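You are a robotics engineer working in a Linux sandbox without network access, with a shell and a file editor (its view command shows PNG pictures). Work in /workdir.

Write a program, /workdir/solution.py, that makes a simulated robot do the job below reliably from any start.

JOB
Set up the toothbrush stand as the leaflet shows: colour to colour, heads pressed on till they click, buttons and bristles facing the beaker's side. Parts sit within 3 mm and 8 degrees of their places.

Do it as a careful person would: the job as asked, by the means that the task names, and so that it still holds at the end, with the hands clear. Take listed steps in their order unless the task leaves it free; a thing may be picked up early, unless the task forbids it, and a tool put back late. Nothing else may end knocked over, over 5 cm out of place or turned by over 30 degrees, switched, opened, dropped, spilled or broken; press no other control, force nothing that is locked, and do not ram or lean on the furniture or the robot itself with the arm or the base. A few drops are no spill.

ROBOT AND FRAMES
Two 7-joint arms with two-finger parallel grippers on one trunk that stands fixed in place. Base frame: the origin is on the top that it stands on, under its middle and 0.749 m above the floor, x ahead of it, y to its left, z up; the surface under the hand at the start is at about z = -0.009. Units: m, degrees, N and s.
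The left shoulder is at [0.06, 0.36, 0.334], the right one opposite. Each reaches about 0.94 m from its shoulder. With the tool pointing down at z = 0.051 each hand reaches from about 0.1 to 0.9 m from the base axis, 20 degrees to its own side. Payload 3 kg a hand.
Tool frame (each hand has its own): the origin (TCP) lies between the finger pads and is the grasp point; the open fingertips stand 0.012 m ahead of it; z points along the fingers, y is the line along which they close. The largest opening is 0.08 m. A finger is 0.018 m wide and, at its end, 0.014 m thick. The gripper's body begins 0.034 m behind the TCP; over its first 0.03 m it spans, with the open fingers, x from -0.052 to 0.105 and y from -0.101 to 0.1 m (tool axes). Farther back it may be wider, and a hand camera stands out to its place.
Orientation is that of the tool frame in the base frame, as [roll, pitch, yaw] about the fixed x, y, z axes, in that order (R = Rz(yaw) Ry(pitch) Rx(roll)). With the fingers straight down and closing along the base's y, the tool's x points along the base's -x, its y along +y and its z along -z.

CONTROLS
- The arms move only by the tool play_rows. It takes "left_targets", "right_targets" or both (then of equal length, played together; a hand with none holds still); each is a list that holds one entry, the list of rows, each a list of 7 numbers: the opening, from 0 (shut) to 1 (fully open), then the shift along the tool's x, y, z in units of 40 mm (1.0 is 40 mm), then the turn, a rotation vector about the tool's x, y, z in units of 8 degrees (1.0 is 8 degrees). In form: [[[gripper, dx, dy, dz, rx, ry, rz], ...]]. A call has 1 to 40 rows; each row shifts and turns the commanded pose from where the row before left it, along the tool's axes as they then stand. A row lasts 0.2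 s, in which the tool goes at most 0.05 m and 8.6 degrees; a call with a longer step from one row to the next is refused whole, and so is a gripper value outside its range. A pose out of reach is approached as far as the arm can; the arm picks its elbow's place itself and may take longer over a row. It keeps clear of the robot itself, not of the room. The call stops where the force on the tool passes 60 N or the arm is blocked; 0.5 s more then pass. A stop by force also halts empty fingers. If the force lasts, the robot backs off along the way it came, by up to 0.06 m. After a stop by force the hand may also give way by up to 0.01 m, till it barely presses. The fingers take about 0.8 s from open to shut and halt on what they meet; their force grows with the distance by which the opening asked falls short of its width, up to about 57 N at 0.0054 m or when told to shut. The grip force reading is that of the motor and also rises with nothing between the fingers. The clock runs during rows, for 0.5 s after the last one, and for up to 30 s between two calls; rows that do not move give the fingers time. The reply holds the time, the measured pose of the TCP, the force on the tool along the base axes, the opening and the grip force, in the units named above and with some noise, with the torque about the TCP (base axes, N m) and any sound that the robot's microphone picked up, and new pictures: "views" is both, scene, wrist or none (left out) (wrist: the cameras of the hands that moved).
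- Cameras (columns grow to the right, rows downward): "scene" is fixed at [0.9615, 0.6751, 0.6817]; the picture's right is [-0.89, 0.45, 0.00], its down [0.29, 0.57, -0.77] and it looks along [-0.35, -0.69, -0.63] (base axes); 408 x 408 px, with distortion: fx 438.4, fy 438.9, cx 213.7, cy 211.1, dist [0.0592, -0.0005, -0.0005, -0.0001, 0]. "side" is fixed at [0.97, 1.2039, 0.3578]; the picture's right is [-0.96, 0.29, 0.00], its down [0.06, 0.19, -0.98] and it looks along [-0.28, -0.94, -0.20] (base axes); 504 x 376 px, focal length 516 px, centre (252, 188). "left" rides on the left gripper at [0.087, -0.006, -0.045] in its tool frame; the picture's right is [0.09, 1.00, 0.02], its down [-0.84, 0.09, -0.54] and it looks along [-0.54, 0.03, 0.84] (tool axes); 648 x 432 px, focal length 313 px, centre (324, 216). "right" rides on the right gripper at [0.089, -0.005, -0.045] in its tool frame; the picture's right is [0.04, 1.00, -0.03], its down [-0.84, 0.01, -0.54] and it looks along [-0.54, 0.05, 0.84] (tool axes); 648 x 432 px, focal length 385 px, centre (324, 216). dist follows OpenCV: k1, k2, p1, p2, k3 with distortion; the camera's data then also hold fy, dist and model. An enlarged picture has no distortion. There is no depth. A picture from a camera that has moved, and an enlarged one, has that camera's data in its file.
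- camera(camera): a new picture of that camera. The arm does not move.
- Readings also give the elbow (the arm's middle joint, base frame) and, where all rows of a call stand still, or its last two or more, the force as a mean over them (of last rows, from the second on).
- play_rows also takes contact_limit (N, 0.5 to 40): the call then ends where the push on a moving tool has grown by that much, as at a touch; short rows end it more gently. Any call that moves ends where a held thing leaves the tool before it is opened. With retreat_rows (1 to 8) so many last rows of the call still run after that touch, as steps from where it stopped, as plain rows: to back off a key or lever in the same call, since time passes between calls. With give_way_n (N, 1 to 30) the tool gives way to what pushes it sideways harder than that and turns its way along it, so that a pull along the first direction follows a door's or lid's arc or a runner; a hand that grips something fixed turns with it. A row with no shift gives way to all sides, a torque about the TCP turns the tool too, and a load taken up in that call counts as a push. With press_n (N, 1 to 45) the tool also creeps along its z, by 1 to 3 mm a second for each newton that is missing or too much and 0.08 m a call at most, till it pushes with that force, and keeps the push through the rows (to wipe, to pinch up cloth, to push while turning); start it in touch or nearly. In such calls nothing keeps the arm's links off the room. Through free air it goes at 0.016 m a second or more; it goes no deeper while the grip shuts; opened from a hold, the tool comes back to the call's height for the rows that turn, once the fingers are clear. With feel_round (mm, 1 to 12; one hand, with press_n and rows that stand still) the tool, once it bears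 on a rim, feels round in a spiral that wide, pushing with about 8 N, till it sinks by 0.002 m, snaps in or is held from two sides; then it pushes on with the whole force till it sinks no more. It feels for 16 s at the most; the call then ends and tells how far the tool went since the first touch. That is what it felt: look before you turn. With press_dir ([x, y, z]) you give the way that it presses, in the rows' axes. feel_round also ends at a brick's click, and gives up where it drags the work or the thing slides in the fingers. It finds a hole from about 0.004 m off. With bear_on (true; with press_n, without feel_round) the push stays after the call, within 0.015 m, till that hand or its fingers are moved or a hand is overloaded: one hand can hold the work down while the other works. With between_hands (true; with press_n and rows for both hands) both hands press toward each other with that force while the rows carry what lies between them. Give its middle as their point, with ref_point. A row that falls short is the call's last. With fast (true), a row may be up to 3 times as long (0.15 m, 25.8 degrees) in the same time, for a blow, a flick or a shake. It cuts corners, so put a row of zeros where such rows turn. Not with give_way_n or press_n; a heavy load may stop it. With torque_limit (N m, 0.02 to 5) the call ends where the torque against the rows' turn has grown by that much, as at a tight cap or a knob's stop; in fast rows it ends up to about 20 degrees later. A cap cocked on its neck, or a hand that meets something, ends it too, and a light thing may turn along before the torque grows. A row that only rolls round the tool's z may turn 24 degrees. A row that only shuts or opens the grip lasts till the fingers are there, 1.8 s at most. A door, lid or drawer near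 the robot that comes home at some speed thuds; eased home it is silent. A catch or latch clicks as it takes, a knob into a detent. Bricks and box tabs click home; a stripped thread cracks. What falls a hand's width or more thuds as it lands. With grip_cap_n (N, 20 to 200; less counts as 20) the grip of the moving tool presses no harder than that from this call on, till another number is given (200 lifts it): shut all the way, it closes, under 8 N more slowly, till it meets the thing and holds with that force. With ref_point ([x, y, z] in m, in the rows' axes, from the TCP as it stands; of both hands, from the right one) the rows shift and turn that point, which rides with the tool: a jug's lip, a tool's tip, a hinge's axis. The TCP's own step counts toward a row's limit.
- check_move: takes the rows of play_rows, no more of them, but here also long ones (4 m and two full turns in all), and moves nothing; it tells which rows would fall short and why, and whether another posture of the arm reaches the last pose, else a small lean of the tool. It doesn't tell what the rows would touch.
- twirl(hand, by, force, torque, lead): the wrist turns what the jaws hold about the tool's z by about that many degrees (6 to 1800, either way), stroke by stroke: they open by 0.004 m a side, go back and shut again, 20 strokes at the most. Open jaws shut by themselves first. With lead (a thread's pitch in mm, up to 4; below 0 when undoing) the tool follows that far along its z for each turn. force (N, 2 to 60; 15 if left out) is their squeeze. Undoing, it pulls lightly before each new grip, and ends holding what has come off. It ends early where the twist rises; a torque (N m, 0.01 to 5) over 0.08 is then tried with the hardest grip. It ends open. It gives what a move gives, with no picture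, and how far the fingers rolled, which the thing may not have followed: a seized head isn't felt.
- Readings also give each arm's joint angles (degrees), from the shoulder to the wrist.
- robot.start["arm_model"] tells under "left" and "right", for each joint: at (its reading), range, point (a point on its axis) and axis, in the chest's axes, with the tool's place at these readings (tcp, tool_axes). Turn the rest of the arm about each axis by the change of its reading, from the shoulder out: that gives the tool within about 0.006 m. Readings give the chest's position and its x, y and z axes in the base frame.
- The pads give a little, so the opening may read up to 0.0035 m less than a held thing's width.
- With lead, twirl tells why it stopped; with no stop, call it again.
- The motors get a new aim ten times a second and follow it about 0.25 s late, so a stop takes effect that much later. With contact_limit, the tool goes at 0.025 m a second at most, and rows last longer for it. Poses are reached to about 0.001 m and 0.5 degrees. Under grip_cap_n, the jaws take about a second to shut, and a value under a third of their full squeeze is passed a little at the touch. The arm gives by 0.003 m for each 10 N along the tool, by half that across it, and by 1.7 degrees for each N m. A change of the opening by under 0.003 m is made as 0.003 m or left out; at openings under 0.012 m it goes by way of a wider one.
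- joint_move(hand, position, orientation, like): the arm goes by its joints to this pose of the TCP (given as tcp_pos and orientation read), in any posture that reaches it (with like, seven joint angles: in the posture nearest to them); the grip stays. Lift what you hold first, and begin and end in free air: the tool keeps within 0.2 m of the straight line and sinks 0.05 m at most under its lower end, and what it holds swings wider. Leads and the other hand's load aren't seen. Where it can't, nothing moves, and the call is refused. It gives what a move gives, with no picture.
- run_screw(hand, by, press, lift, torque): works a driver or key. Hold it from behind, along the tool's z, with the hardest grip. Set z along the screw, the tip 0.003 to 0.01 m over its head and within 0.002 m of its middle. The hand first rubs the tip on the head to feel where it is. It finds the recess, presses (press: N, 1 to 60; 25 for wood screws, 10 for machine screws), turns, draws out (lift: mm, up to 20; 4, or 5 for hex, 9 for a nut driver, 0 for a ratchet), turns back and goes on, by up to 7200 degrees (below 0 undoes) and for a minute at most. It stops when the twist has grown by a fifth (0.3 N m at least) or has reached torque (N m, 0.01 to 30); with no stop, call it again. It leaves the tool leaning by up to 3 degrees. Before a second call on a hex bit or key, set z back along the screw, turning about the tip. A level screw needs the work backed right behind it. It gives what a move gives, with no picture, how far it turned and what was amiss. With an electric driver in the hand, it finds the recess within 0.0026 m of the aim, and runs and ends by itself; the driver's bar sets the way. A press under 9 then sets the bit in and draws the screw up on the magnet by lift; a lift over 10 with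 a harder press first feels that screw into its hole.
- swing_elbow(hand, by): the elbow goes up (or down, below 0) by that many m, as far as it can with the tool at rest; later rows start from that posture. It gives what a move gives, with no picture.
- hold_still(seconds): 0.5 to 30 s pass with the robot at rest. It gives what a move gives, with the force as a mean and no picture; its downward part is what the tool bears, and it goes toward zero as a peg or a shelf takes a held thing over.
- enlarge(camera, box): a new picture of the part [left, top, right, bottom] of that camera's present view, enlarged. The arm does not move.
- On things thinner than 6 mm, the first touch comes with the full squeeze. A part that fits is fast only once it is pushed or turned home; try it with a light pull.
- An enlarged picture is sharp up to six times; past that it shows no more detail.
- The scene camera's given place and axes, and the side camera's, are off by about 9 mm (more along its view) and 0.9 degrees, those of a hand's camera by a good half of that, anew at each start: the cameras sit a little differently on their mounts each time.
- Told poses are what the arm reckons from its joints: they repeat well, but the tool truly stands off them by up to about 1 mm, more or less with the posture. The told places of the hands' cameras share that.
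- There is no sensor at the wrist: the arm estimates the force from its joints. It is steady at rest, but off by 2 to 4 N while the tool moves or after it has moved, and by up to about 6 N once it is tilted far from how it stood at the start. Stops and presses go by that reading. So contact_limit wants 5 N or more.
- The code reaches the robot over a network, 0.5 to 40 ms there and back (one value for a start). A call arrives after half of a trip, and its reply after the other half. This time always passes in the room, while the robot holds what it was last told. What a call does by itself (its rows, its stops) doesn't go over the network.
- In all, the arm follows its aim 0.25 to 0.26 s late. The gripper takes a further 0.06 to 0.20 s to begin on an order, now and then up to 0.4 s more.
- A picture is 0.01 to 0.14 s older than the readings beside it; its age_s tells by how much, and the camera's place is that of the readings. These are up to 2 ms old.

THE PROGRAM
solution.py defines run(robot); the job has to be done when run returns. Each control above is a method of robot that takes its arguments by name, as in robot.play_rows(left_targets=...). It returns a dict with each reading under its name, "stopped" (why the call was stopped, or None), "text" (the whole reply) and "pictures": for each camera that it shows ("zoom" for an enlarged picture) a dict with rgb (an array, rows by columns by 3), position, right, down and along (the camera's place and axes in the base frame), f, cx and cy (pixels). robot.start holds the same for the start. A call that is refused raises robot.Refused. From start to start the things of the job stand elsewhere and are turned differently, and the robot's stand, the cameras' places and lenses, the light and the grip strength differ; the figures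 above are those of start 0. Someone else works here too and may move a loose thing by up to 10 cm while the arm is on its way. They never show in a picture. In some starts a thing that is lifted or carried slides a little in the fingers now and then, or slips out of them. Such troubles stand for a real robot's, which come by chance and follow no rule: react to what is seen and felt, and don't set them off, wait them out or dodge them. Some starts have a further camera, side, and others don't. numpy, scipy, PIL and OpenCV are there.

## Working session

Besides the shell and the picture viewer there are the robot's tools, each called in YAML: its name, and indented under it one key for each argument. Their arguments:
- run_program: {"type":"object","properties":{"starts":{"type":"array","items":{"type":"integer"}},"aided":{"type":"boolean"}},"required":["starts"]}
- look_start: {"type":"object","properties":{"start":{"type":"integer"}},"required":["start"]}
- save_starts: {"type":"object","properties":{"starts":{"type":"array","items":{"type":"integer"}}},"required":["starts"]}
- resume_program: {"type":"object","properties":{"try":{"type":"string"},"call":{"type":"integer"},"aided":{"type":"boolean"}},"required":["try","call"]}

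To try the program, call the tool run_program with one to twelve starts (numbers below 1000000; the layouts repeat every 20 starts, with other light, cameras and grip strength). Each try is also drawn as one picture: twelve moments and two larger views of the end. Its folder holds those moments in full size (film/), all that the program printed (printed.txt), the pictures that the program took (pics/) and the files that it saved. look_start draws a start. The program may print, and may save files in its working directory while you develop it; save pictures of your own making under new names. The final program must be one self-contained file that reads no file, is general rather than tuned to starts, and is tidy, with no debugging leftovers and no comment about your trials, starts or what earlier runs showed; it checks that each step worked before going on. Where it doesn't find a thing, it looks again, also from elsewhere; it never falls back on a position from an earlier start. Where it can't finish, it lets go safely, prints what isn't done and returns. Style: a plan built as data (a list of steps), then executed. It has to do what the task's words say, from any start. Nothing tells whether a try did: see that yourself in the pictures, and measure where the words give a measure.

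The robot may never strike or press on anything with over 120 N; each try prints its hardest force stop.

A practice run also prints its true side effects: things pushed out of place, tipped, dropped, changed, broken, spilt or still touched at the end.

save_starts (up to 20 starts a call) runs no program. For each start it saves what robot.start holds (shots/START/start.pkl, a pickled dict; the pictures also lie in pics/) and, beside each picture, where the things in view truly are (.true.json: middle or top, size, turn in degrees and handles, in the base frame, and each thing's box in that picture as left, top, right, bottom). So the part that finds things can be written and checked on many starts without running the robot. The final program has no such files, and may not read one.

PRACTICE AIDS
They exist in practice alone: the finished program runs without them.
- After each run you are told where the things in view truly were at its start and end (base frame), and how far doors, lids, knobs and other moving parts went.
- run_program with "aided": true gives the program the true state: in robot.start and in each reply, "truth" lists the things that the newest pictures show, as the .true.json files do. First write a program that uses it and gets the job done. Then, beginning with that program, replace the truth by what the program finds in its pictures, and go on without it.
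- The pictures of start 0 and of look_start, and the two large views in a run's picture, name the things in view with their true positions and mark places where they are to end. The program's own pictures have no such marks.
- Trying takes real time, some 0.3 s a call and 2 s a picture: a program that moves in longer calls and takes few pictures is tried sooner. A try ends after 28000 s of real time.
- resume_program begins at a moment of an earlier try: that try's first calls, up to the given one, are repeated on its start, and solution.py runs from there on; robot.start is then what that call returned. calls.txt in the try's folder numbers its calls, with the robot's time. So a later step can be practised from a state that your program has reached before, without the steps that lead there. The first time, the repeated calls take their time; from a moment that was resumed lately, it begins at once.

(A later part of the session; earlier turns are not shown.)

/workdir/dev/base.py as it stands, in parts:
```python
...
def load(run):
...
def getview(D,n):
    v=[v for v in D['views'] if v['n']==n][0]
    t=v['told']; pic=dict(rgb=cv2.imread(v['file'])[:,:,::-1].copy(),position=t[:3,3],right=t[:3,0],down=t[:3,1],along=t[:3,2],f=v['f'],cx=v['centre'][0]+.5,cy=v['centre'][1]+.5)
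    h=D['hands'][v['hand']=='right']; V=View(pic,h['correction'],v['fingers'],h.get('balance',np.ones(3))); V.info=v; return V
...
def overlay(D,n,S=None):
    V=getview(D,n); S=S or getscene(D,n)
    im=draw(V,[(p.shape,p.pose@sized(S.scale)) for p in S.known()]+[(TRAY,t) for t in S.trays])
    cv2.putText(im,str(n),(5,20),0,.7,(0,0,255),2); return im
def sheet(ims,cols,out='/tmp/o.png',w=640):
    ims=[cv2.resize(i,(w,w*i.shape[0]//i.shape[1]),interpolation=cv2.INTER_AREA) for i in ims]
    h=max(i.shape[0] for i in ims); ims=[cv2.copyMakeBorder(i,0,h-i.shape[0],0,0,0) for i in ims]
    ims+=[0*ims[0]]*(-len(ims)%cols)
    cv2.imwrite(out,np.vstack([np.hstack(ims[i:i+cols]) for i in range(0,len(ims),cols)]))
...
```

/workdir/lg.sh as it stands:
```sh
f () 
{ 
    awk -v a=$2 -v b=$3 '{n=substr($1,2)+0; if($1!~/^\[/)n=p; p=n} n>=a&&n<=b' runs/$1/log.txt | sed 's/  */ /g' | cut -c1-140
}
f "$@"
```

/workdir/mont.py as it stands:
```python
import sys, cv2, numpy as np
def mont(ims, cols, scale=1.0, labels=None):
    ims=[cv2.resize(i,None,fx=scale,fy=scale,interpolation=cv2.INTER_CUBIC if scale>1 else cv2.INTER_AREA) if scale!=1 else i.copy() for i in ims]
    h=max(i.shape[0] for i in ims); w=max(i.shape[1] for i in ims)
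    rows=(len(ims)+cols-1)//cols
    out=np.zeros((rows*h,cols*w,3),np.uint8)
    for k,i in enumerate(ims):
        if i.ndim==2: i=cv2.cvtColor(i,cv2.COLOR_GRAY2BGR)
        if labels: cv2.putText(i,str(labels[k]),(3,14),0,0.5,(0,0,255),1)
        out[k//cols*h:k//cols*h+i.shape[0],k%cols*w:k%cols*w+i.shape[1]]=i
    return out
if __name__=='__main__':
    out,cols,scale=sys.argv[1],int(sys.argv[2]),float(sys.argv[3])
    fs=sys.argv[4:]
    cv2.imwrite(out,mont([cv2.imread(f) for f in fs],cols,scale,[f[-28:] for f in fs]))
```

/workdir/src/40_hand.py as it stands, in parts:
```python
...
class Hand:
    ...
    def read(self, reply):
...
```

```bash
cd /workdir && bash lg.sh 062_start337 430 470 | cut -c1-200; cat dev/base.py; ls runs/062_start337/pics | sed -n 155,165p
```

```text
[433 p76] in hand 0.77 [ 0.9 0. -0.8] [ 0.1 -0.6 -0. ] w 52.9
[433 p76] stand 0.94 [ 0.4 -0.8 -0. ]
[435 p76] lowered [-0.3 -0. -0.2] [ 1.4 -1. 0.6] 10.7
[438 p77] look beaker 0.97 1.10 [-0.2 0. 0.1] [-0.1 -0.1 0. ]
[438 p77] sits beaker [-0.5 -0.1 -0.1] 0.0 0.0 0.1
[438 p77] STEP fit tube None 0 574.4 600.6
[438 p77] sits tube [ 70.1 104.7 -11.1] 41.3 41.3 0.1
[445 p77] unwind [ 4.8 27.7 9.3 107.6 6.9 56.5 -141.4] [ 13.3 27.3 -0. 107.4 12. 56.9 -144.8]
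[448 p78] look tube 0.93 0.16 [-0.9 -0.8 -0.4] [-0.1 0. -0.1]
[449 p78] pick tube left 1.1 [619.2 189.1 88.1] lean 15 turn -0 open 48.8
[452 p78] gripped 39.5 of 39.9 0.0 
[456 p79] in hand 0.88 [-0.5 0.1 1.1] [-0. -0.2 -0.4] w 39.5
[456 p79] stand 0.97 [ 0.2 -0.1 -0. ]
[458 p79] lowered [ 0.5 -0.5 -1.2] [-2.3 -1.7 -0.3] 15.2
[461 p80] look tube 0.80 0.04 [0.1 0.7 1.1] [-0. -0.3 -0.1]
[461 p80] SETBACK the tube is not where it was
 TRUTH off by 9000: travel toothpaste [0.531, 0.101, 0.061] -102.0 0
[462 p80] STEP fit tube None 1 635.8 606.3
[470 p82] unwind [ 12.2 -10.6 29.5 127.7 6.7 62.1 69.3] [ 43.1 -9.3 0. 127.9 0.8 61.6 73.9]
import glob,pickle,sys,time,json,os
sys.path.insert(0,'/workdir')
from mont import mont
for _f in sorted(glob.glob('/workdir/src/*.py')): exec(compile(open(_f).read(),_f,'exec'))
np.set_printoptions(precision=2,suppress=True,linewidth=170)
def draw(view,items,scale=1):
    im=cv2.resize(view.rgb[:,:,::-1].copy(),None,fx=scale,fy=scale,interpolation=cv2.INTER_CUBIC)
    for shape,pose in items:
        _,px,n=outline(view,shape,inverse(view.pose)@pose)
        for p in (px+0.5)*scale-0.5: cv2.circle(im,tuple(np.round(p*8).astype(int)),8,(0,255,0),-1,cv2.LINE_AA,3)
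    return im
NOTES=[]
def note(*a): NOTES.append(' '.join(str(x) for x in a))
def mkparts(): return {(k,c):Part(k,c) for k,c in [(k,c) for k in('handle','ring','head') for c in COLOURS]+[('beaker',None),('tube',None)]}
def mkview(l,c=np.eye(4),w=.08): return View(l['pic'],c,[carry(l['pose'],corners_of(b+np.array([[-1],[1]])*MM)) for b in hand_boxes(w)[:6]])
NAMES={'handle':'toothbrush handle','ring':'marker ring','head':'brush head','beaker':'rinsing beaker','tube':'travel toothpaste'}
def errors(S,T):
    o=[]
    for (k,c),p in S.parts.items():
        ts=[t for t in T if t['name']==NAMES[k]]
        if p.pose is None: o.append(f'{p} MISSING'); continue
        m=S.middle(p)+(p.pose[:3,0]*1.5*S.scale if k=='head' else 0)
        t=ts[COLOURS.index(c)] if k in('handle','ring') and len(ts)==4 else min(ts,key=lambda t:np.linalg.norm(m-t['centre']))
        e=(m-t['centre'])*1e3; y=wrap(heading(p.pose[:3,1])-t['yaw'],180 if k=='tube' else 360) if k in('handle','head','tube') else 0
        if np.abs(e).max()>2.2 or abs(y)>8 or abs(p.tilt()-t['tilt'])>5: o.append(f'{p} {e} yaw {y:.0f} tilt {p.tilt():.0f}/{t["tilt"]}')
    return o
def load(run):
    D=pickle.load(open(f'/workdir/runs/{run}/data.pkl','rb')); fs=sorted(glob.glob(f'/workdir/runs/{run}/pics/*_zoom.png'),key=lambda f:int(os.path.basename(f).split('_')[0]))
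    for v,f in zip(D['views'],fs): v['file']=f
    D['n0']=n0=[v['n'] for v in D['views'] if v['stand'] is not None][0]
    if 'balance' not in D['hands'][0]:
        S=getscene(D,n0)
        for h,name in zip(D['hands'],('left','right')):
            V=[getview(D,k) for k in range(n0-12,n0)]; c=colour_at([v for v in V if v.info['hand']==name],S.on_stand(circle(10,-8)+(*WELLS['beaker'][:2],0)))/STAND_TINT
            h['balance']=c[1]/c
    return D
def getview(D,n):
    v=[v for v in D['views'] if v['n']==n][0]
    t=v['told']; pic=dict(rgb=cv2.imread(v['file'])[:,:,::-1].copy(),position=t[:3,3],right=t[:3,0],down=t[:3,1],along=t[:3,2],f=v['f'],cx=v['centre'][0]+.5,cy=v['centre'][1]+.5)
    h=D['hands'][v['hand']=='right']; V=View(pic,h['correction'],v['fingers'],h.get('balance',np.ones(3))); V.info=v; return V
def getscene(D,n):
    v=[v for v in D['views'] if v['n']==n][0]
    S=Scene.__new__(Scene); S.airer=np.zeros((0,3)); vars(S).update(D['scene']); S.parts=mkparts()
    for k,(p,s,h) in v['parts'].items(): S.parts[k].pose,S.parts[k].seated,S.parts[k].hue=p,s,h
    if v['stand'] is not None: S.stand=v['stand']
    if v.get('trays') is not None: S.trays=v['trays']
    if not len(S.airer):
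        corners = sorted(cv2.boxPoints(cv2.minAreaRect(S.edge)), key=lambda corner: corner @ S.stand[:2, 1])
        back, front = sorted(corners[:2], key=lambda corner: corner @ S.stand[:2, 0])
        S.airer = carry(shift(*front, S.table) @ turn(z=heading(front - back)), AIRER)
    return S
def overlay(D,n,S=None):
    V=getview(D,n); S=S or getscene(D,n)
    im=draw(V,[(p.shape,p.pose@sized(S.scale)) for p in S.known()]+[(TRAY,t) for t in S.trays])
    cv2.putText(im,str(n),(5,20),0,.7,(0,0,255),2); return im
def sheet(ims,cols,out='/tmp/o.png',w=640):
    ims=[cv2.resize(i,(w,w*i.shape[0]//i.shape[1]),interpolation=cv2.INTER_AREA) for i in ims]
    h=max(i.shape[0] for i in ims); ims=[cv2.copyMakeBorder(i,0,h-i.shape[0],0,0,0) for i in ims]
    ims+=[0*ims[0]]*(-len(ims)%cols)
    cv2.imwrite(out,np.vstack([np.hstack(ims[i:i+cols]) for i in range(0,len(ims),cols)]))
class FakeRobot:
    class Refused(Exception): pass
    def __init__(s,n=0): s.start=pickle.load(open(f'/workdir/shots/{n}/start.pkl','rb'))
    def check_move(s,**k): return dict(text='ok')
def getjob(D,n):
    j=Job(FakeRobot(0)); S=getscene(D,n); j.parts=S.parts; j.scene=S
    for h,d in zip(j.hands,D['hands']):
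        h.mount,h.shoulder,h.correction=d['mount'],d['shoulder'],d['correction']; h.aim=h.pose=shift(.45,.47*h.side,.43)@TOOL_DOWN
    j.planner=Planner(S,j.hands,lambda *a:True); return j
def plan_view(S,extra=(),out='/tmp/o.png'):
    im=np.full((600,1100,3),255,np.uint8); px=lambda p:(int(550-p[1]*650),int(620-p[0]*650))
    for pts,c,r in((S.things(),(0,0,255),1),(S.ledges(),(0,0,0),1),(S.spots,(255,0,0),2),*extra):
        for p in pts: cv2.circle(im,px(p),r,c,-1)
    cv2.polylines(im,[np.array([px(p) for p in S.edge[:,0]])],True,(120,120,120)); cv2.imwrite(out,im)
def arm_points(name,joints,n=0):
    st=pickle.load(open(f'/workdir/shots/{n}/start.pkl','rb')); m=st['arm_model'][name]; T=shift(*st['chest position']); out=[]
    for at,p,ax,q in zip(m['at'],m['point'],m['axis'],joints):
        out.append(carry(T,p)); T=T@shift(*p)@turn(*np.array(ax)*(q-at))@shift(*-np.array(p))
    return np.array(out+[carry(T,m['tcp'])])
448_zoom.json
448_zoom.png
468_zoom.json
468_zoom.png
477_zoom.json
477_zoom.png
482_zoom.json
482_zoom.png
492_zoom.json
492_zoom.png
501_zoom.json
```

```bash
cd /workdir && cat src/35_scene.py
```

```text
# ---------------------------------------------------------------- the scene

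class Part:
    """A loose part of the set. Its pose is None while its place is not known."""

    def __init__(self, kind, colour):
        self.kind, self.colour, self.shape = kind, colour, SHAPES[kind]
        self.pose, self.last, self.hue, self.seated = None, None, 44.0, False
        self.paint = colour if colour in PAINTS else "warm"

    def __str__(self):
        return f"{self.kind} ({self.colour})" if self.colour else self.kind

    def looks(self, lying=False):
        looks = (LYING_LOOKS if lying else LOOKS)[self.kind]
        return [(self.paint if paint == "own" else paint, weight, points) for paint, weight, points in looks]

    def tilt(self):
        return angle_between(self.pose[:3, 2], UP)

    def lying(self):
        return self.tilt() > 45

    def rests(self):
        """The tilts at which it may be set down, the best first. A ring that is left aslant drops flat."""
        return [0] + ([45] * (self.kind == "ring") + [self.tilt()]) * int(self.lying())

    def lose(self):
        self.last, self.pose, self.seated = self.pose[:3, 3], None, False

    def swap(self, other):
        self.pose, self.hue, other.pose, other.hue = other.pose, other.hue, self.pose, self.hue


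class Scene:
    """What is known of the table: the stand, the parts, and the trays, leaflet and clothes airer that are in the way."""

    def __init__(self, parts, stand, scale, stand_views):
        self.parts, self.stand, self.scale = parts, stand, scale
        self.table = stand[2, 3] - STAND_HEIGHT * scale
        self.trays, self.walls, self.edge = [], [], None
        self.leaflet = self.airer = self.spots = np.zeros((0, 3))
        top = grid(np.linspace(-66, 66, 34), np.linspace(-118, 118, 60), [0])
        holes = [(x, y, 16) for x, y in SOCKETS] + list(WELLS.values())
        self.top = scale * top[np.all([np.hypot(top[:, 0] - x, top[:, 1] - y) > r + 1 for x, y, r in holes], 0)]
        hues = [hue_at(stand_views, self.on_stand(oval(x, y, 17, 19)[0])) for x, y in SOCKETS]
        self.order = min(itertools.permutations(COLOURS),
                         key=lambda order: sum(wrap(hue - HUES[colour]) ** 2 for hue, colour in zip(hues, order)))

    def on_stand(self, points):
        return carry(self.stand @ sized(self.scale), points)

    def seat(self, part):
        """The pose in which a part is to end."""
        if part.kind in STATIONS:
            place = carry(self.parts["handle", part.colour].pose, UP * STATIONS[part.kind] * self.scale)
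            return frame(place, self.stand[:3, :3])
        place = WELLS[part.kind] if part.kind in WELLS else SOCKETS[self.order.index(part.colour)]
        return self.stand @ shift(*self.scale * np.array([*place[:2], -DEPTHS[part.kind]]))

    def carries(self, part):
        return part.kind == "handle" and self.parts["ring", part.colour].seated

    def skin(self, part, pose=None):
        return carry(part.pose if pose is None else pose, part.shape.skin * self.scale)

    def middle(self, part, pose=None):
        return carry(part.pose if pose is None else pose, UP * part.shape.height * self.scale / 2)

    def reversed(self, part, pose):
        """The pose with the part's ends changed over."""
        return pose @ shift(z=part.shape.height * self.scale) @ turn(x=180)

    def known(self, *left_out):
        return [part for part in self.parts.values() if part.pose is not None and part not in left_out]

    def things(self, *left_out):
        """Points on everything that a touch could upset."""
        return np.concatenate([self.leaflet, self.airer] + [self.skin(part) for part in self.known(*left_out)])

    def ledges(self):
        """Points on the trays' rims and pegs and on the stand's top."""
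        return np.concatenate([carry(self.stand, self.top)] + [carry(tray, TRAY_LEDGES) for tray in self.trays])

    def ground(self, points):
        """The height of the table, tray or stand under each point."""
        height = np.full(np.shape(points)[:-1], self.table)
        surfaces = [(tray, TRAY_HALF, self.table + TRAY_FLOOR) for tray in self.trays]
        for placed, half, level in surfaces + [(self.stand @ sized(self.scale), STAND_HALF, self.stand[2, 3])]:
            height[np.all(np.abs(carry(inverse(placed), points)[..., :2]) < half, -1)] = level
        return height

    def inward(self, place):
        """From a place on a tray's rim, the way into the tray; None elsewhere."""
        for tray in self.trays:
            local, inner = carry(inverse(tray), place)[:2], np.subtract(TRAY_HALF, 12)
            way = np.clip(local, -inner, inner) - local
            if 2 < np.linalg.norm(way) < 18 and place[2] < self.table + 0.02:
                return unit(tray[:3, :2] @ way)
        return None

    def caught(self, part):
        """Whether a part is a ring that sits across a tray's rim, and may cling to it."""
        inward = self.inward(self.middle(part)) if part.kind == "ring" else None
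        return inward is not None and abs(inward @ part.pose[:3, 2]) < 0.7

    def nearest_tray(self, part):
        return min(self.trays, key=lambda tray: distance(tray[:3, 3], part.pose[:3, 3]))

    def riders(self, ring):
        """The tall parts that a jerk of the tray would topple, if the ring is caught on it."""
        tall = [part for part in self.known() if part.kind != "ring" and not part.seated and not part.lying()]
        return [part for part in tall if self.caught(ring)
                and np.all(np.abs(carry(inverse(self.nearest_tray(ring)), part.pose[:3, 3])[:2]) < np.add(TRAY_HALF, 38))]

    def overview(self, views):
        self.cover(views)
        return Chart(views, (-0.1, -0.8), (1.0, 0.8), 0.005)

    def follow_stand(self, views):
        """Finds the stand anew if it has been moved, and takes its parts along; returns whether it is seen."""
        def fitted(pose, slack):
            def to_camera(x, view):
                k = 3 + 2 * views.index(view)
                return shift(*x[k:k + 2]) @ inverse(view.pose) @ pose @ shift(*x[:2]) @ turn(z=x[2]) @ sized(self.scale)

            spread = [slack, slack, 500 * slack] + [0.6 * MM] * (2 * len(views))
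            x, share, _ = align_widely(views, STAND, to_camera, spread, slack, 4, 0.7)
            return pose @ shift(*x[:2]) @ turn(z=x[2]), share

        self.cover(views)
        pose, share = fitted(self.stand, 0.003)
        if share < 0.55:
            self.cover(views, *self.known())
            found = find_stand(views, self.stand[2, 3])
            if not found:
                return False
            pose = fitted(shift(z=self.stand[2, 3] - found[0][2, 3]) @ upright(found[0]), 0.005)[0]
        note("follow stand %.2f" % share, (pose[:3, 3] - self.stand[:3, 3]) * 1e3, turn_of(inverse(self.stand) @ pose))
        if distance(carry(pose, self.top), carry(self.stand, self.top)).max() > 2.5 * MM:
            for part in self.known():
                part.pose = pose @ inverse(self.stand) @ part.pose if part.seated else part.pose
            self.stand = pose
        return True

    def find_leaflet(self, views):
        self.leaflet, self.walls = np.zeros((0, 3)), []
        width = np.linspace(-190, 190, 7)
        looks = [("pale", 1.0, np.r_[grid([-10], width, [0]), grid([-60, -120], [-190, 190], [0])]),
                 ("pale", -1.0, np.r_[grid([20], width, [0]), grid([-20, -60], [-235, 235], [0])])]
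        placings = [shift(z=self.table + 0.004) @ turn(z=a) @ turn(y=LEAFLET_SLOPE) for a in range(-88, 90, 4)]
        score, pose = self.overview(views).find(looks, MM, placings, 1, 0.1)[0]

        def board(x):
            foot = shift(x[0], x[1]) @ frame(pose[:3, 3]) @ turn(z=x[2])
            return foot @ frame(axes=pose[:3, :3]) @ turn(y=x[3]) @ sized(MM * (1 + x[4]))

        if score > 0.3:
            x = align_widely(views, LEAFLET, lambda x, view: inverse(view.pose) @ board(x),
                             [0.01, 0.01, 3, 3, 0.04], 0.01, 2, 0.7)[0]
            self.leaflet = carry(board(x), grid(np.linspace(-300, 0, 21), np.linspace(-210, 210, 29), [2]))
            self.walls = [self.leaflet]

    def find_trays(self, views):
        """Finds the trays in the views; those out of sight stay as they were last seen."""
        looks = [("table", 1.0, border(148, 120)), ("table", -1.0, border(102, 80)), ("pale", -0.5, border(60, 40))]
        placings = [shift(z=self.table + TRAY_RIM) @ turn(z=heading(self.stand[:3, 0]) + a) for a in range(-88, 90, 4)]
        taken, found = np.r_[self.leaflet, self.stand[None, :3, 3]][:, :2], []
        guesses = self.overview(views).find(looks, MM, placings, 4, 0.18)
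        masks = [view.painted("table") for view in views]
        for _, pose in guesses:
            def tray(x, pose=pose):
                return pose @ shift(x[0], x[1]) @ turn(z=x[2]) @ np.diag([MM * (1 + x[3]), MM * (1 + x[4]), MM, 1])

            rim = carry(pose, border(*TRAY_HALF) * MM)
            in_view = np.mean([view.shows(view.project(rim)) for view in views]) > (0.75 if self.trays else 0.3)
            if in_view and len(found) < 2 and distance(taken, pose[:2, 3]).min() > 0.1:
                x, share, _ = align_widely(masks, TRAY, lambda x, view: inverse(view.pose) @ tray(x),
                                           [0.01, 0.01, 4, 0.06, 0.06], 0.012, 4)
                note("tray", "%.2f" % share, tray(x)[:3, 3] * 1e3)
                found += [tray(x)] * int(share > 0.52)
        kept = [old for old in self.trays if all(distance(old[:3, 3], new[:3, 3]) > 0.18 for new in found)]
        self.trays = (found + kept)[:2]

    def find_table(self, views):
        """Finds the table's outline and the bare places on it. The airer stands against the rear half of its right end."""
        chart = self.overview(views)
        bare = cv2.erode(np.uint8(chart.layer("table", self.table) > 0.35), np.ones((5, 5)))
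        labels = cv2.connectedComponents(bare)[1]
        bare = np.uint8(np.bincount(labels.ravel(), bare.ravel())[labels] * chart.cell ** 2 > 0.03)
        inside = [np.argwhere(bare) * chart.cell + chart.low, self.ledges()[:, :2]]
        self.edge = cv2.convexHull(np.float32(np.concatenate(inside)))
        corners = sorted(cv2.boxPoints(cv2.minAreaRect(self.edge)), key=lambda corner: corner @ self.stand[:2, 1])
        back, front = sorted(corners[:2], key=lambda corner: corner @ self.stand[:2, 0])
        self.airer = carry(shift(*front, self.table) @ turn(z=heading(front - back)), AIRER)
        spots = np.argwhere(cv2.erode(bare, np.ones((13, 13)))[::6, ::6]) * 6 * chart.cell + chart.low
        self.spots = np.c_[spots, np.full(len(spots), self.table)][spots[:, 0] > 0.15]

    def fit(self, part, pose, views, spread, reach, tries=0, pivot=None):
        """The part's pose near the given one, and the share of its outline that the views confirm."""
        pivot = frame(self.middle(part, pose), pose[:3, :3]) if pivot is None else pivot
        local = inverse(pivot) @ pose
        slack = [0.6 * MM] * (2 * len(views) if len(views) > 1 else 0)

        def to_camera(x, view):
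            k = 6 + 2 * views.index(view)
            return shift(*x[k:k + 2]) @ inverse(view.pose) @ pivot @ nudge(x) @ local @ sized(self.scale)

        x, share, _ = align_widely(views, part.shape, to_camera, [*spread, *slack], reach, tries, 0.8)
        return pivot @ nudge(x) @ local, share

    def settle(self, part, view):
        """Takes a part that seems nearly upright in a view to stand flat, and to rest on the ground if it is near to it."""
        middle, flat = self.middle(part), upright(part.pose)
        if part.tilt() < (6 if part.kind == "ring" else 2.5) or self.caught(part):
            part.pose = shift(*middle - self.middle(part, flat)) @ flat
        sight, rise = middle - view.pose[:3, 3], self.ground(middle) - self.skin(part)[:, 2].min()
        if -3.5 * MM < rise < 8 * MM if part.lying() else -3.5 * MM < rise < 2.5 * MM and part.tilt() < 1 and not self.caught(part):
            part.pose = shift(*sight * rise / min(sight[2], -0.03)) @ part.pose
        if part.kind == "ring" and part.lying():
            # Its faces look alike. The top points away from a rim off which it has tipped; else the nearer face will do.
            ledge = self.ledges()[np.argmin(distance(self.ledges(), middle))]
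            if (middle - ledge if distance(middle, ledge) < 0.025 else -middle) @ part.pose[:3, 2] < 0:
                part.pose = self.reversed(part, part.pose)

    def cover(self, views, *left_out):
        points = np.concatenate([self.things(*left_out), carry(self.stand, self.top)])
        for view in views:
            view.hide(points, self.walls)

    def likeness(self, part, pose, views):
        """How well the paints agree with the part being in that pose."""
        total = 0.0
        for paint, weight, points in part.looks(pose[2, 2] < 0.7):
            points = carry(pose @ sized(self.scale), points)
            found = np.concatenate([sample(view.paint(paint), view.project(points))
                                    [view.sees(carry(inverse(view.pose), points))] for view in views])
            total += weight * found.sum() / (len(found) + 0.5)
        if part.kind == "ring":
            total *= ramp(np.mean([self.near_wall(part, pose, view) for view in views]), 0.1, 0.5)
        return total

    def near_wall(self, ring, pose, view):
        """How much of a ring's colour is on its near side, where a handle without it shows its white collar."""
        facing = pose @ turn(z=heading(carry(inverse(pose), view.pose[:3, 3])))
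        points = carry(facing @ sized(self.scale), grid([7.2], [-2, 0, 2], [5.5, 7.5]))
        return sample(view.paint(ring.paint), view.project(points)).mean()

    def panel_turn(self, pose, views):
        """The turn about a handle's axis that best explains where its white panel is seen, and how much that gains."""
        angles = np.arange(0, 360, 5)
        heights = np.array([10, 18, 104, 110, 31, 38, 45, 52, 59, 66, 72, 93])[:, None]
        points, normals = printed(SHAPES["handle"].lofts[0], heights, angles)
        points, normals = carry(pose @ sized(self.scale), points), normals @ pose[:3, :3].T
        white = np.zeros(len(angles))
        for view in views:
            seen = view.sees(carry(inverse(view.pose), points).reshape(-1, 3)).reshape(points.shape[:2])
            weight = seen * ramp((unit(view.pose[:3, 3] - points) * normals).sum(-1), 0.12, 0.6)
            strength = sample(view.paint("strength"), view.project(points))
            if weight.sum() > 3:
                body = np.percentile(strength[weight > 0], 85)
                white += (weight * (ramp(strength, 0.65 * body + 1e-3, 0.4 * body) - 0.4))[4:].mean(0)
        matches = (np.abs(wrap(angles - angles[:, None])) < 35) @ white / 13
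        return wrap(angles[np.argmax(matches)]), matches.max() - matches[0]

    def measure(self, part, pose, views, spread, reach, tries, pivot=None):
        """As fit, but a handle is also turned to where its panel is seen."""
        pose, share = self.fit(part, pose, views, spread, reach, tries, pivot)
        if part.kind == "handle":
            angle, gain = self.panel_turn(pose, views)
            note("   panel", angle, "%.2f" % gain)
            if gain > (0.12 if len(views) == 1 else 0.04):
                return self.fit(part, pose @ turn(z=angle), views, [*spread[:5], 5], reach, tries, pivot)
        return pose, share

    def verify(self, part, views, spread, reach):
        """Measures a part where it is thought to be, though a head may have twisted; returns None if it is not there."""
        def merit(fit):
            return fit[1] + 0.15 * self.likeness(part, fit[0], views) - min(turns_between(fit[0], part.pose), 60) / 1500

        fits = [self.measure(part, part.pose, views, spread, reach, 8 // len(views))]
        if part.kind == "head":
            twists = (10, 25) if fits[0][1] > 0.8 else (10, 25, 45, 70, 100, 130, 165)
            fits += [self.fit(part, fits[0][0] @ turn(z=way * twist), views, [*spread[:5], 8], reach)
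                     for twist in twists for way in (-1, 1)]
            fits = [self.fit(part, max(fits, key=merit)[0], views, spread, reach / 3)]
        pose, share = fits[0]
        likeness = self.likeness(part, pose, views)
        note("look", part, "%.2f %.2f" % (share, likeness), (pose[:3, 3] - part.pose[:3, 3]) * 1e3, turn_of(inverse(part.pose) @ pose))
        return pose if share > 0.6 - 0.1 * len(views) and likeness > 0.1 else None

    def shown(self, part, pose, views, least=0.4):
        """Those of the views that show enough of a part, the sharpest first."""
        views = [view for view in views if view.sees(carry(inverse(view.pose), self.skin(part, pose))).mean() > least]
        return sorted(views, key=lambda view: distance(view.pose[:3, 3], pose[:3, 3]) / view.f)

    def examine(self, part, pose, views):
        """Refines a guess of a part's pose; returns how convincing it is, and the pose."""
        lean = 5 if pose[2, 2] < 0.998 or part.kind in ("ring", "beaker") else 1
        spread = [0.003, 0.003, 0.002, lean, lean, 12]
        guesses = [pose, self.reversed(part, pose)][:1 + (part.kind == "beaker" and pose[2, 2] < 0.7)]
        fits = [self.measure(part, guess, views, spread, 0.003, 8 if len(views) == 1 else 2) for guess in guesses]
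        pose, share = max(fits, key=lambda fit: fit[1])
        return share * min(1.0, self.likeness(part, pose, views) / 0.45), pose

    def placings(self, part, lying):
        """The ways in which a part may rest on the table, a tray or the stand."""
        turns = {"head": range(0, 360, 30), "tube": range(0, 180, 15)}.get(part.kind, [0])
        level = self.table + TRAY_FLOOR * 0.7
        if not lying:
            return [shift(z=level) @ turn(z=a) for a in turns]
        levels, rolls = [level, self.stand[2, 3]], [180] if part.kind == "head" else turns[::3]
        side = [shift(z=z + LYING[part.kind] * self.scale) @ turn(z=a) @ turn(y=-90) @ turn(z=roll)
                for z in levels for a in range(0, 360, 10) for roll in rolls]
        return side + [shift(z=levels[1]) @ turn(z=a) for a in turns]

    def search(self, views, centre, closer, thorough):
        """Checks the loose parts round a place, then looks there for the missing ones; if thorough, also for fallen ones.

        closer(points, margin) gives an enlarged view of some points.
        """
        for part in self.known():
            self.cover(views, part)
            showing = self.shown(part, part.pose, views, 0.6)
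            if not part.seated and len(showing) > 1 and self.examine(part, part.pose, showing[:4])[0] < 0.55:
                note("lost", part)
                part.lose()
        sought = [part for part in self.parts.values() if part.pose is None]
        bands = self.on_stand(np.concatenate([oval(x, y, 17, 19)[0] for x, y in SOCKETS]))
        for lying, kind in itertools.product((False, True)[:1 + thorough], ("handle", "tube", "beaker", "head", "ring")):
            missing = [part for part in sought if part.kind == kind and part.pose is None]
            if missing:
                for view in views:
                    view.hide(np.concatenate([self.things(), bands]), self.walls)
                chart = Chart(views, centre[:2] - 0.28, centre[:2] + 0.28, 0.002)
                refuted = []
                for part in missing:
                    self.find(part, chart, lying, closer, refuted if kind == "head" else [])
        for part in sought:
            if part.kind == "handle" and part.pose is not None:
                self.cover(views, part)
                angle, gain = self.panel_turn(part.pose, self.shown(part, part.pose, views, 0.2))
                part.pose = part.pose @ turn(z=angle * (gain > 0.1))
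        for kind in ("handle", "ring"):
            orange, yellow = self.parts[kind, "orange"], self.parts[kind, "yellow"]
            if orange.hue > yellow.hue and not (orange.seated or yellow.seated):
                orange.swap(yellow)

    def vacant(self, part, pose):
        """Whether a part could be there: over the table, and in no other thing."""
        middle, skin = self.middle(part, pose), cKDTree(self.skin(part, pose))
        if any(np.median(skin.query(self.skin(other))[0]) < 4 * MM for other in self.known() if other.kind == part.kind):
            return False
        return (cv2.pointPolygonTest(self.edge, middle[:2].tolist(), True) > -0.03
                and middle[2] > self.ground(middle) - 0.012 and np.all(distance(self.things(), middle) > 0.0035))

    def in_seat(self, part, views):
        """A guess (score, pose) that a part which was last seen near its seat is in it, if that looks likely."""
        if part.last is None or part.kind in STATIONS and not self.parts["handle", part.colour].seated:
            return []
        seat = self.seat(part) @ shift(z=14 * self.scale * (part.kind == "head"))
        poses = [seat @ turn(z=a) for a in range(0, 360, 20)]
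        score, pose = max(((self.likeness(part, pose, views), pose) for pose in poses), key=lambda guess: guess[0])
        return [(score, pose)] if score > 0.25 and distance(part.last, seat[:3, 3]) < 0.1 else []

    def find(self, part, chart, lying, closer, refuted):
        self.cover(chart.views)
        centred = shift(z=-part.shape.height * self.scale / 2)
        placings = [shift(*(p @ centred)[:2, 3]) @ p for p in self.placings(part, lying)]
        guesses = [(score, guess) for score, guess in chart.find(part.looks(lying), self.scale, placings, 9, 0.014)
                   if score > 0.25 and self.vacant(part, guess)]
        for score, guess in self.in_seat(part, chart.views) + guesses[:5]:
            views = self.shown(part, guess, chart.views)[:4]
            if len(views) < 2 or score in refuted:
                continue
            quality, pose = self.examine(part, guess, views)
            note(" ", part, "%.2f" % score, "%.2f" % quality, pose[:3, 3] * 1e3, pose[2, 2].round(2))
            needed = 0.7
            if quality > 0.35 and (quality < 0.75 or lying or part.kind in STATIONS):
                close = closer(self.skin(part, pose), 0.015)
                self.cover([close])
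                if self.shown(part, pose, [close]):
                    views, needed = [close], 0.6
                    quality, pose = self.examine(part, pose, views)
                    note("     closer %.2f" % quality, pose[:3, 3] * 1e3, pose[2, 2].round(2))
            if quality > needed and self.vacant(part, pose):
                part.pose = pose
                self.settle(part, views[0])
                part.hue = hue_at(chart.views, carry(pose @ sized(self.scale), part.looks()[0][2]))
                return
            refuted.append(score)
```

```bash
cd /workdir && cat src/10_shapes.py | sed -n 95,202p; sed -n 1,110p src/20_vision.py
```

```text
    angle = np.linspace(0, 2 * np.pi, int(1.2 * (a + b)), False)
    return np.stack([x + a * np.cos(angle), y + b * np.sin(angle), 0 * angle], -1), UP


def straight(start, end):
    return np.linspace(start, end, int(np.linalg.norm(np.subtract(end, start)) / 5)), UP


def sides(half_x, half_y, corner):
    """The four sides of a rectangle, short of its corners."""
    x, y = half_x - corner, half_y - corner
    return ([straight((s * half_x, -y, 0), (s * half_x, y, 0)) for s in (-1, 1)]
            + [straight((-x, s * half_y, 0), (x, s * half_y, 0)) for s in (-1, 1)])


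def border(half_x, half_y, z=0.0, count=6, extent=0.85):
    """Points along the sides of a rectangle."""
    along = np.linspace(-extent, extent, count)
    return np.array([(s * half_x, t * half_y, z) for s in (-1, 1) for t in along]
                    + [(t * half_x, s * half_y, z) for s in (-1, 1) for t in along])


def circle(radius, z, count=8):
    angle = np.linspace(0, 2 * np.pi, count, False)
    return np.stack([radius * np.cos(angle), radius * np.sin(angle), 0 * angle + z], -1)


def grid(xs, ys, zs):
    return np.array(list(itertools.product(xs, ys, zs)), float)


# The stand's frame lies in the middle of its top face, with x toward the beaker's side.
STAND_HALF = (68.0, 120.0)
STAND_HEIGHT = 28.0
STAND_TINT = (1.05, 1.0, 0.88)
SOCKETS = [(-40.0, y) for y in (-87.0, -29.0, 29.0, 87.0)]
SOCKET_PLAY = 31.0
WELLS = {"beaker": (30.0, -58.0, 27.6), "tube": (30.0, 58.0, 16.6)}
DEPTHS = {"handle": 19.8, "beaker": 11.3, "tube": 16.0}
STATIONS = {"ring": 118.0, "head": 127.3}
SHAFT_TOP, NECK_TOP = 147.0, 56.4
STAND = Shape([], [oval(x, y, 19.3, 21.3) for x, y in SOCKETS]
              + [oval(x, y, r, r) for x, y, r in WELLS.values()] + sides(*STAND_HALF, 16))

# A tray's frame lies in the middle of its rim, the leaflet's in the middle of its lower edge.
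TRAY_HALF = (125.0, 100.0)
TRAY_RIM, TRAY_FLOOR = 9.5 * MM, 3.7 * MM
TRAY = Shape([], sides(*TRAY_HALF, 20))
TRAY_LEDGES = np.concatenate([border(125 - d, 100 - d, z, 80, 0.97) for d, z in ((0, 0), (2.2, 2), (4.3, 0), (5, -3))]
                             + [circle(2.5, z, 4) + (4.5, y, 0) for y in (-67, -22, 22, 67) for z in (-2, 2, 6)])
LEAFLET = Shape([], [straight((0, -205, 0), (0, 205, 0))] + [straight((0, y, 0), (-260, y, 0)) for y in (-210, 210)])
LEAFLET_SLOPE = 65.0
# The clothes airer's side and front, from the table's front right corner.
AIRER = MM * np.r_[grid(range(-800, -380, 25), [-30], range(0, 560, 25)), grid([-400], range(-280, -30, 25), range(0, 560, 25))]


def printed(loft, z, angle):
    z, angle = np.broadcast_arrays(np.asarray(z, float), np.radians(angle))
    a, b = (np.interp(z, loft.z, v) for v in (loft.a, loft.b))
    return (np.stack([a * np.cos(angle), b * np.sin(angle), z], -1),
            unit(np.stack([b * np.cos(angle), a * np.sin(angle), 0 * z], -1)))


def handle_shape():
    body = Loft([(0, 0, 0, 0), (0, 11.6, 13.2, 1), (6, 12.1, 13.8, 0), (62, 12.1, 13.8, 0), (85, 12, 13.6, 0),
                 (105, 10.8, 12.3, 0), (118, 9.3, 10.8, 1), (118, 5.5, 5.5, 1), (126, 5.5, 5.5, 1),
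                 (127, 4.3, 4.3, 0), (127, 2.35, 2.35, 1), (146, 2.35, 2.35, 1), (147, 1.5, 1.5, 1), (147, 0, 0, 0)])
    panel = [printed(body, np.linspace(26.3, 98.2, 48), side) for side in (-34.8, 34.8)]
    panel += [printed(body, z, np.linspace(-34.8, 34.8, 10)) for z in (26.3, 98.2)]
    return Shape([body], panel, 1.5)


SHAPES = {
    "handle": handle_shape(),
    "ring": Shape([Loft([(0, 5.9, 5.9, 0), (0, 10, 10, 1), (0.5, 10.3, 10.3, 0), (8.5, 10.3, 10.3, 0),
                         (9, 10, 10, 1), (9, 6.7, 6.7, 1), (8, 5.9, 5.9, 1), (0, 5.9, 5.9, 0)], bore=(0, 4.3))],
                  pitch=1.0),
    "head": Shape([Loft([(0, 0, 0, 0), (0, 7.5, 7.5, 1), (22.4, 7.1, 7.1, 0), (40, 3.9, 3.9, 0), (58, 3.3, 3.3, 0)]),
                   Loft([(-3.5, 0, 0, 0), (-3.5, 5, 5, 1), (-1.3, 6.8, 6.8, 1), (3.2, 6.8, 6.8, 1),
                         (3.2, 6.2, 6.2, 0), (10.6, 6.2, 6.2, 1), (10.6, 0, 0, 0)], shift(z=63.2) @ turn(y=90))],
                  pitch=1.0),
    "beaker": Shape([Loft([(0, 0, 0, 0), (0, 25.8, 25.8, 1), (75, 28.1, 28.1, 1), (75, 25.4, 25.4, 1),
                           (4, 23.3, 23.3, 0), (4, 0, 0, 0)], bore=(4, 2.6))]),
    "tube": Shape([Loft([(0, 0, 0, 0), (0, 14.7, 14.7, 1), (21.1, 14.7, 14.7, 1), (50, 12.7, 16.8, 0),
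                         (80, 8.1, 19, 0), (117, 1.3, 21.8, 0), (124, 1.3, 22, 1), (124, 0, 0, 0)])]),
}

# What each part looks like: a paint ("own" is its colour), its weight, and points that show it from most sides.
LOOKS = {
    "handle": [("own", 1.0, grid([0], [0], [8, 18, 104, 112])), ("own", 0.4, grid([0], [-10, 10], [40, 60, 80])),
               ("own", -0.3, grid([0], [-24, 24], [30, 90])), ("own", -0.3, grid([0], [0], [-20, 142])),
               ("white", 0.2, [(0, 0, 124)])],
    "ring": [("own", 1.3, circle(8.2, 6)), ("own", -1.0, circle(18, 6)), ("hole", 0.2, [(0, 0, 8)])],
    "head": [("bristle", 0.9, grid([7], [-3, 3], [62, 66])), ("bristle", -0.4, [(-2, 0, 64), (0, 0, 40)]),
             ("white", 0.5, grid([0], [0], [8, 18, 28, 40, 66])), ("white", -0.4, circle(17, 22, 4))],
    "beaker": [("ridge", 1.3, circle(26.8, 75, 16)), ("ridge", -0.5, circle(19, 75)), ("ridge", -0.5, circle(35, 75))],
    "tube": [("red", 0.8, grid([-8, 8], [-8, 8], [10])), ("white", 0.2, grid([0], [0], [60, 85, 110])),
             ("white", 0.4, grid([0], [-18, 18], [112, 121])), ("white", -0.4, grid([0], [-30, 30], [70, 118]))],
}
LYING_LOOKS = {
    **LOOKS,
    "head": [("slim", 0.7, grid([0], [0], [12, 28, 44, 64])), ("slim", 0.4, grid([0], [-4.5, 4.5], [4, 16])),
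             ("slim", -0.5, grid([0], [-8, 8], [44, 52])), ("slim", -0.5, [(0, -14, 12), (0, 14, 12), (0, 0, -7), (0, 0, 78)])],
    "beaker": [("mint", 1.0, grid([0], [-20, 0, 20], [3, 37, 66])), ("mint", -0.6, grid([-10], [-42, 42], [10, 37, 65])),
               ("mint", -0.4, grid([0], [-15, 15], [-20, 95]))],
}
# How high a part's axis is when the part lies on its side.
LYING = {"handle": 12.1, "ring": 10.3, "head": 7.4, "beaker": 27.0, "tube": 14.7}


# ---------------------------------------------------------------- pictures

# A paint's hue, how far the hue may stray, and its least saturation.
PAINTS = {"teal": (172, 17, 0.34), "warm": (47, 34, 0.22), "purple": (280, 35, 0.13), "red": (355, 14, 0.4)}
HUES = {"teal": 175, "orange": 33, "purple": 275, "yellow": 55}


def sample(image, pixels):
    """The image's values at the given (column, row) places; zero outside it."""
    flat = pixels.reshape(-1, pixels.shape[-2], 2).astype(np.float32)
    return cv2.remap(image, flat, None, cv2.INTER_LINEAR).reshape(pixels.shape[:-1] + image.shape[2:])


class View:
    """A picture with the pose of its camera."""

    def __init__(self, picture, correction=np.eye(4), fingers=(), balance=np.ones(3)):
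        self.rgb = picture["rgb"]
        axes = Rotation.from_matrix(np.transpose([picture[k] for k in ("right", "down", "along")]))
        self.told = frame(picture["position"], axes.as_matrix())
        self.pose = self.told @ correction
        self.f = picture["f"]
        self.centre = np.array([picture["cx"], picture["cy"]]) - 0.5
        self.size = np.array(self.rgb.shape[1::-1])
        self.fingers, self.balance = fingers, balance
        self._slopes, self._paints = None, {}
        self.hide(np.zeros((0, 3)))

    def hide(self, points, walls=()):
        """Notes at each pixel from what depth on the fingers, the points and the walls cover the view."""
        def fill(solids):
            for corners in solids:
                seen = carry(inverse(self.pose), corners)
                cv2.fillConvexPoly(self.cover, cv2.convexHull(self.pixels(seen).astype(np.int32)), seen[:, 2].mean())

        self.cover = np.full(self.rgb.shape[:2], 9, np.float32)
        fill(walls)
        seen = carry(inverse(self.pose), points)
        seen = seen[(seen[:, 2] > 0.02) & self.shows(self.pixels(seen), -40)]
        seen = seen[np.argsort(-seen[:, 2])]
        for pixel, depth in zip(np.round(self.pixels(seen)).astype(int).tolist(), seen[:, 2].tolist()):
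            cv2.circle(self.cover, pixel, round(self.f * 3 * MM / depth), depth, -1)
        fill(self.fingers)

    def sees(self, seen):
        """Which of some points, given in the camera's frame, are in the picture and not covered."""
        pixels = self.pixels(seen)
        column, row = np.clip(np.round(pixels), 0, self.size - 1).astype(int).T
        return self.shows(pixels) & (seen[:, 2] > 0.02) & (seen[:, 2] < self.cover[row, column] + 4 * MM)

    def paint(self, name):
        """How much each pixel, up to 1, looks like the named paint."""
        if name not in self._paints:
            self._paints[name] = self._paint(name).astype(np.float32)
        return self._paints[name]

    def _paint(self, name):
        rgb = cv2.GaussianBlur(self.rgb.astype(np.float32), (0, 0), 0.7)
        if name == "pale":
            usual, light = np.percentile(rgb[::4, ::4, 0], (50, 99))
            return np.clip((rgb[..., 0] - usual) / (light - usual + 1), -0.2, 1) - 0.3
        hue, strength, value = cv2.split(cv2.cvtColor((rgb + 4) * np.float32(self.balance / 255), cv2.COLOR_RGB2HSV))
        if name == "strength":
            return strength
        if name == "table":
            blue = strength * ramp(np.abs(hue - 203), 45, 35)
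            usual = max(np.percentile(blue[::4, ::4], 88), 0.12)
            return ramp(blue, 0.3 * usual, 0.65 * usual)
        if name == "white":
            level = value * (1 - strength)
            dark, light = np.percentile(level[::3, ::3], (35, 99.7))
            return ramp(level, dark, 0.5 * (dark + light)) * ramp(strength, 0.3, 0.18)
        if name == "mint":
            level = value * (1 - strength)
            return ramp(level / np.percentile(level[::3, ::3], 99.7), 0.4, 0.85) * ramp(strength * ramp(np.abs(hue - 175), 50, 30), 0.01, 0.04)
        if name == "slim":
            return ramp(cv2.morphologyEx(np.log(value * (1 - strength) + 0.1), cv2.MORPH_TOPHAT, self.patch(0.02)), 0.05, 0.3)
        if name == "ridge":
            rise = cv2.morphologyEx(np.log(value + 0.1), cv2.MORPH_TOPHAT, self.patch(0.01))
            return cv2.dilate(ramp(rise, 0.05, 0.2) * ramp(np.abs(hue - 180), 70, 45), np.ones((3, 3)))
        if name == "hole":
            return ramp(cv2.morphologyEx(np.log(value + 0.1), cv2.MORPH_BLACKHAT, self.patch(0.017)), 0.05, 0.3)
        if name == "bristle":
            blue = strength * ramp(np.abs(hue - 204), 35, 20)
            return ramp(cv2.morphologyEx(blue, cv2.MORPH_TOPHAT, self.patch(0.025)), 0.08, 0.26)
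        middle, width, weakest = PAINTS[name]
        off = np.abs(wrap(hue - middle))
        like = ramp(off, width + 5, width - 5) * ramp(strength, weakest - 0.08, weakest + 0.08) * ramp(value, 0.05, 0.12)
        glare = ramp(np.median(self.rgb, -1), 225, 245)
        return np.maximum(like, glare * cv2.morphologyEx(like, cv2.MORPH_CLOSE, np.ones((int(self.f / 35) | 1,) * 2)))

    def patch(self, width):
        """A square of pixels that is about so wide on the table."""
        return np.ones((int(self.f * width / max(self.pose[2, 3], 0.1)) | 1,) * 2)

    def painted(self, name):
        """This view with one paint in place of its colours."""
        view = copy.copy(self)
        view.rgb, view._slopes = np.dstack([120 * self.paint(name) + 60] * 3), None
        return view

    def pixels(self, points):
        """Pixels of points in the camera's frame."""
        return self.centre + self.f * points[..., :2] / np.maximum(points[..., 2:], 0.005)

    def project(self, points):
        return self.pixels(carry(inverse(self.pose), points))
```

```bash
cd /workdir && python3 - <<'E'
exec(open('dev/base.py').read())
D=load('062_start337')
print([h['balance'] for h in D['hands']])
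sheet([getview(D,78).rgb[:,:,::-1],getview(D,80).rgb[:,:,::-1],overlay(D,80),getview(D,79).rgb[:,:,::-1]],2)
E
grep -h "look tube" runs/0[3-6]*/log.txt | awk '{print $6}' | sort -n | head -30 | tr '\n' ' '; grep -h "look tube" runs/0[3-6]*/log.txt | wc -l
```

```text
[array([1.06, 1.  , 1.02]), array([1.04, 1.  , 1.02])]
0.04 0.15 0.15 0.16 0.22 0.23 0.25 0.26 0.28 0.29 0.30 0.31 0.32 0.32 0.32 0.33 0.33 0.35 0.35 0.35 0.36 0.38 0.38 0.38 0.39 0.39 0.40 0.40 0.40 0.40 124
```

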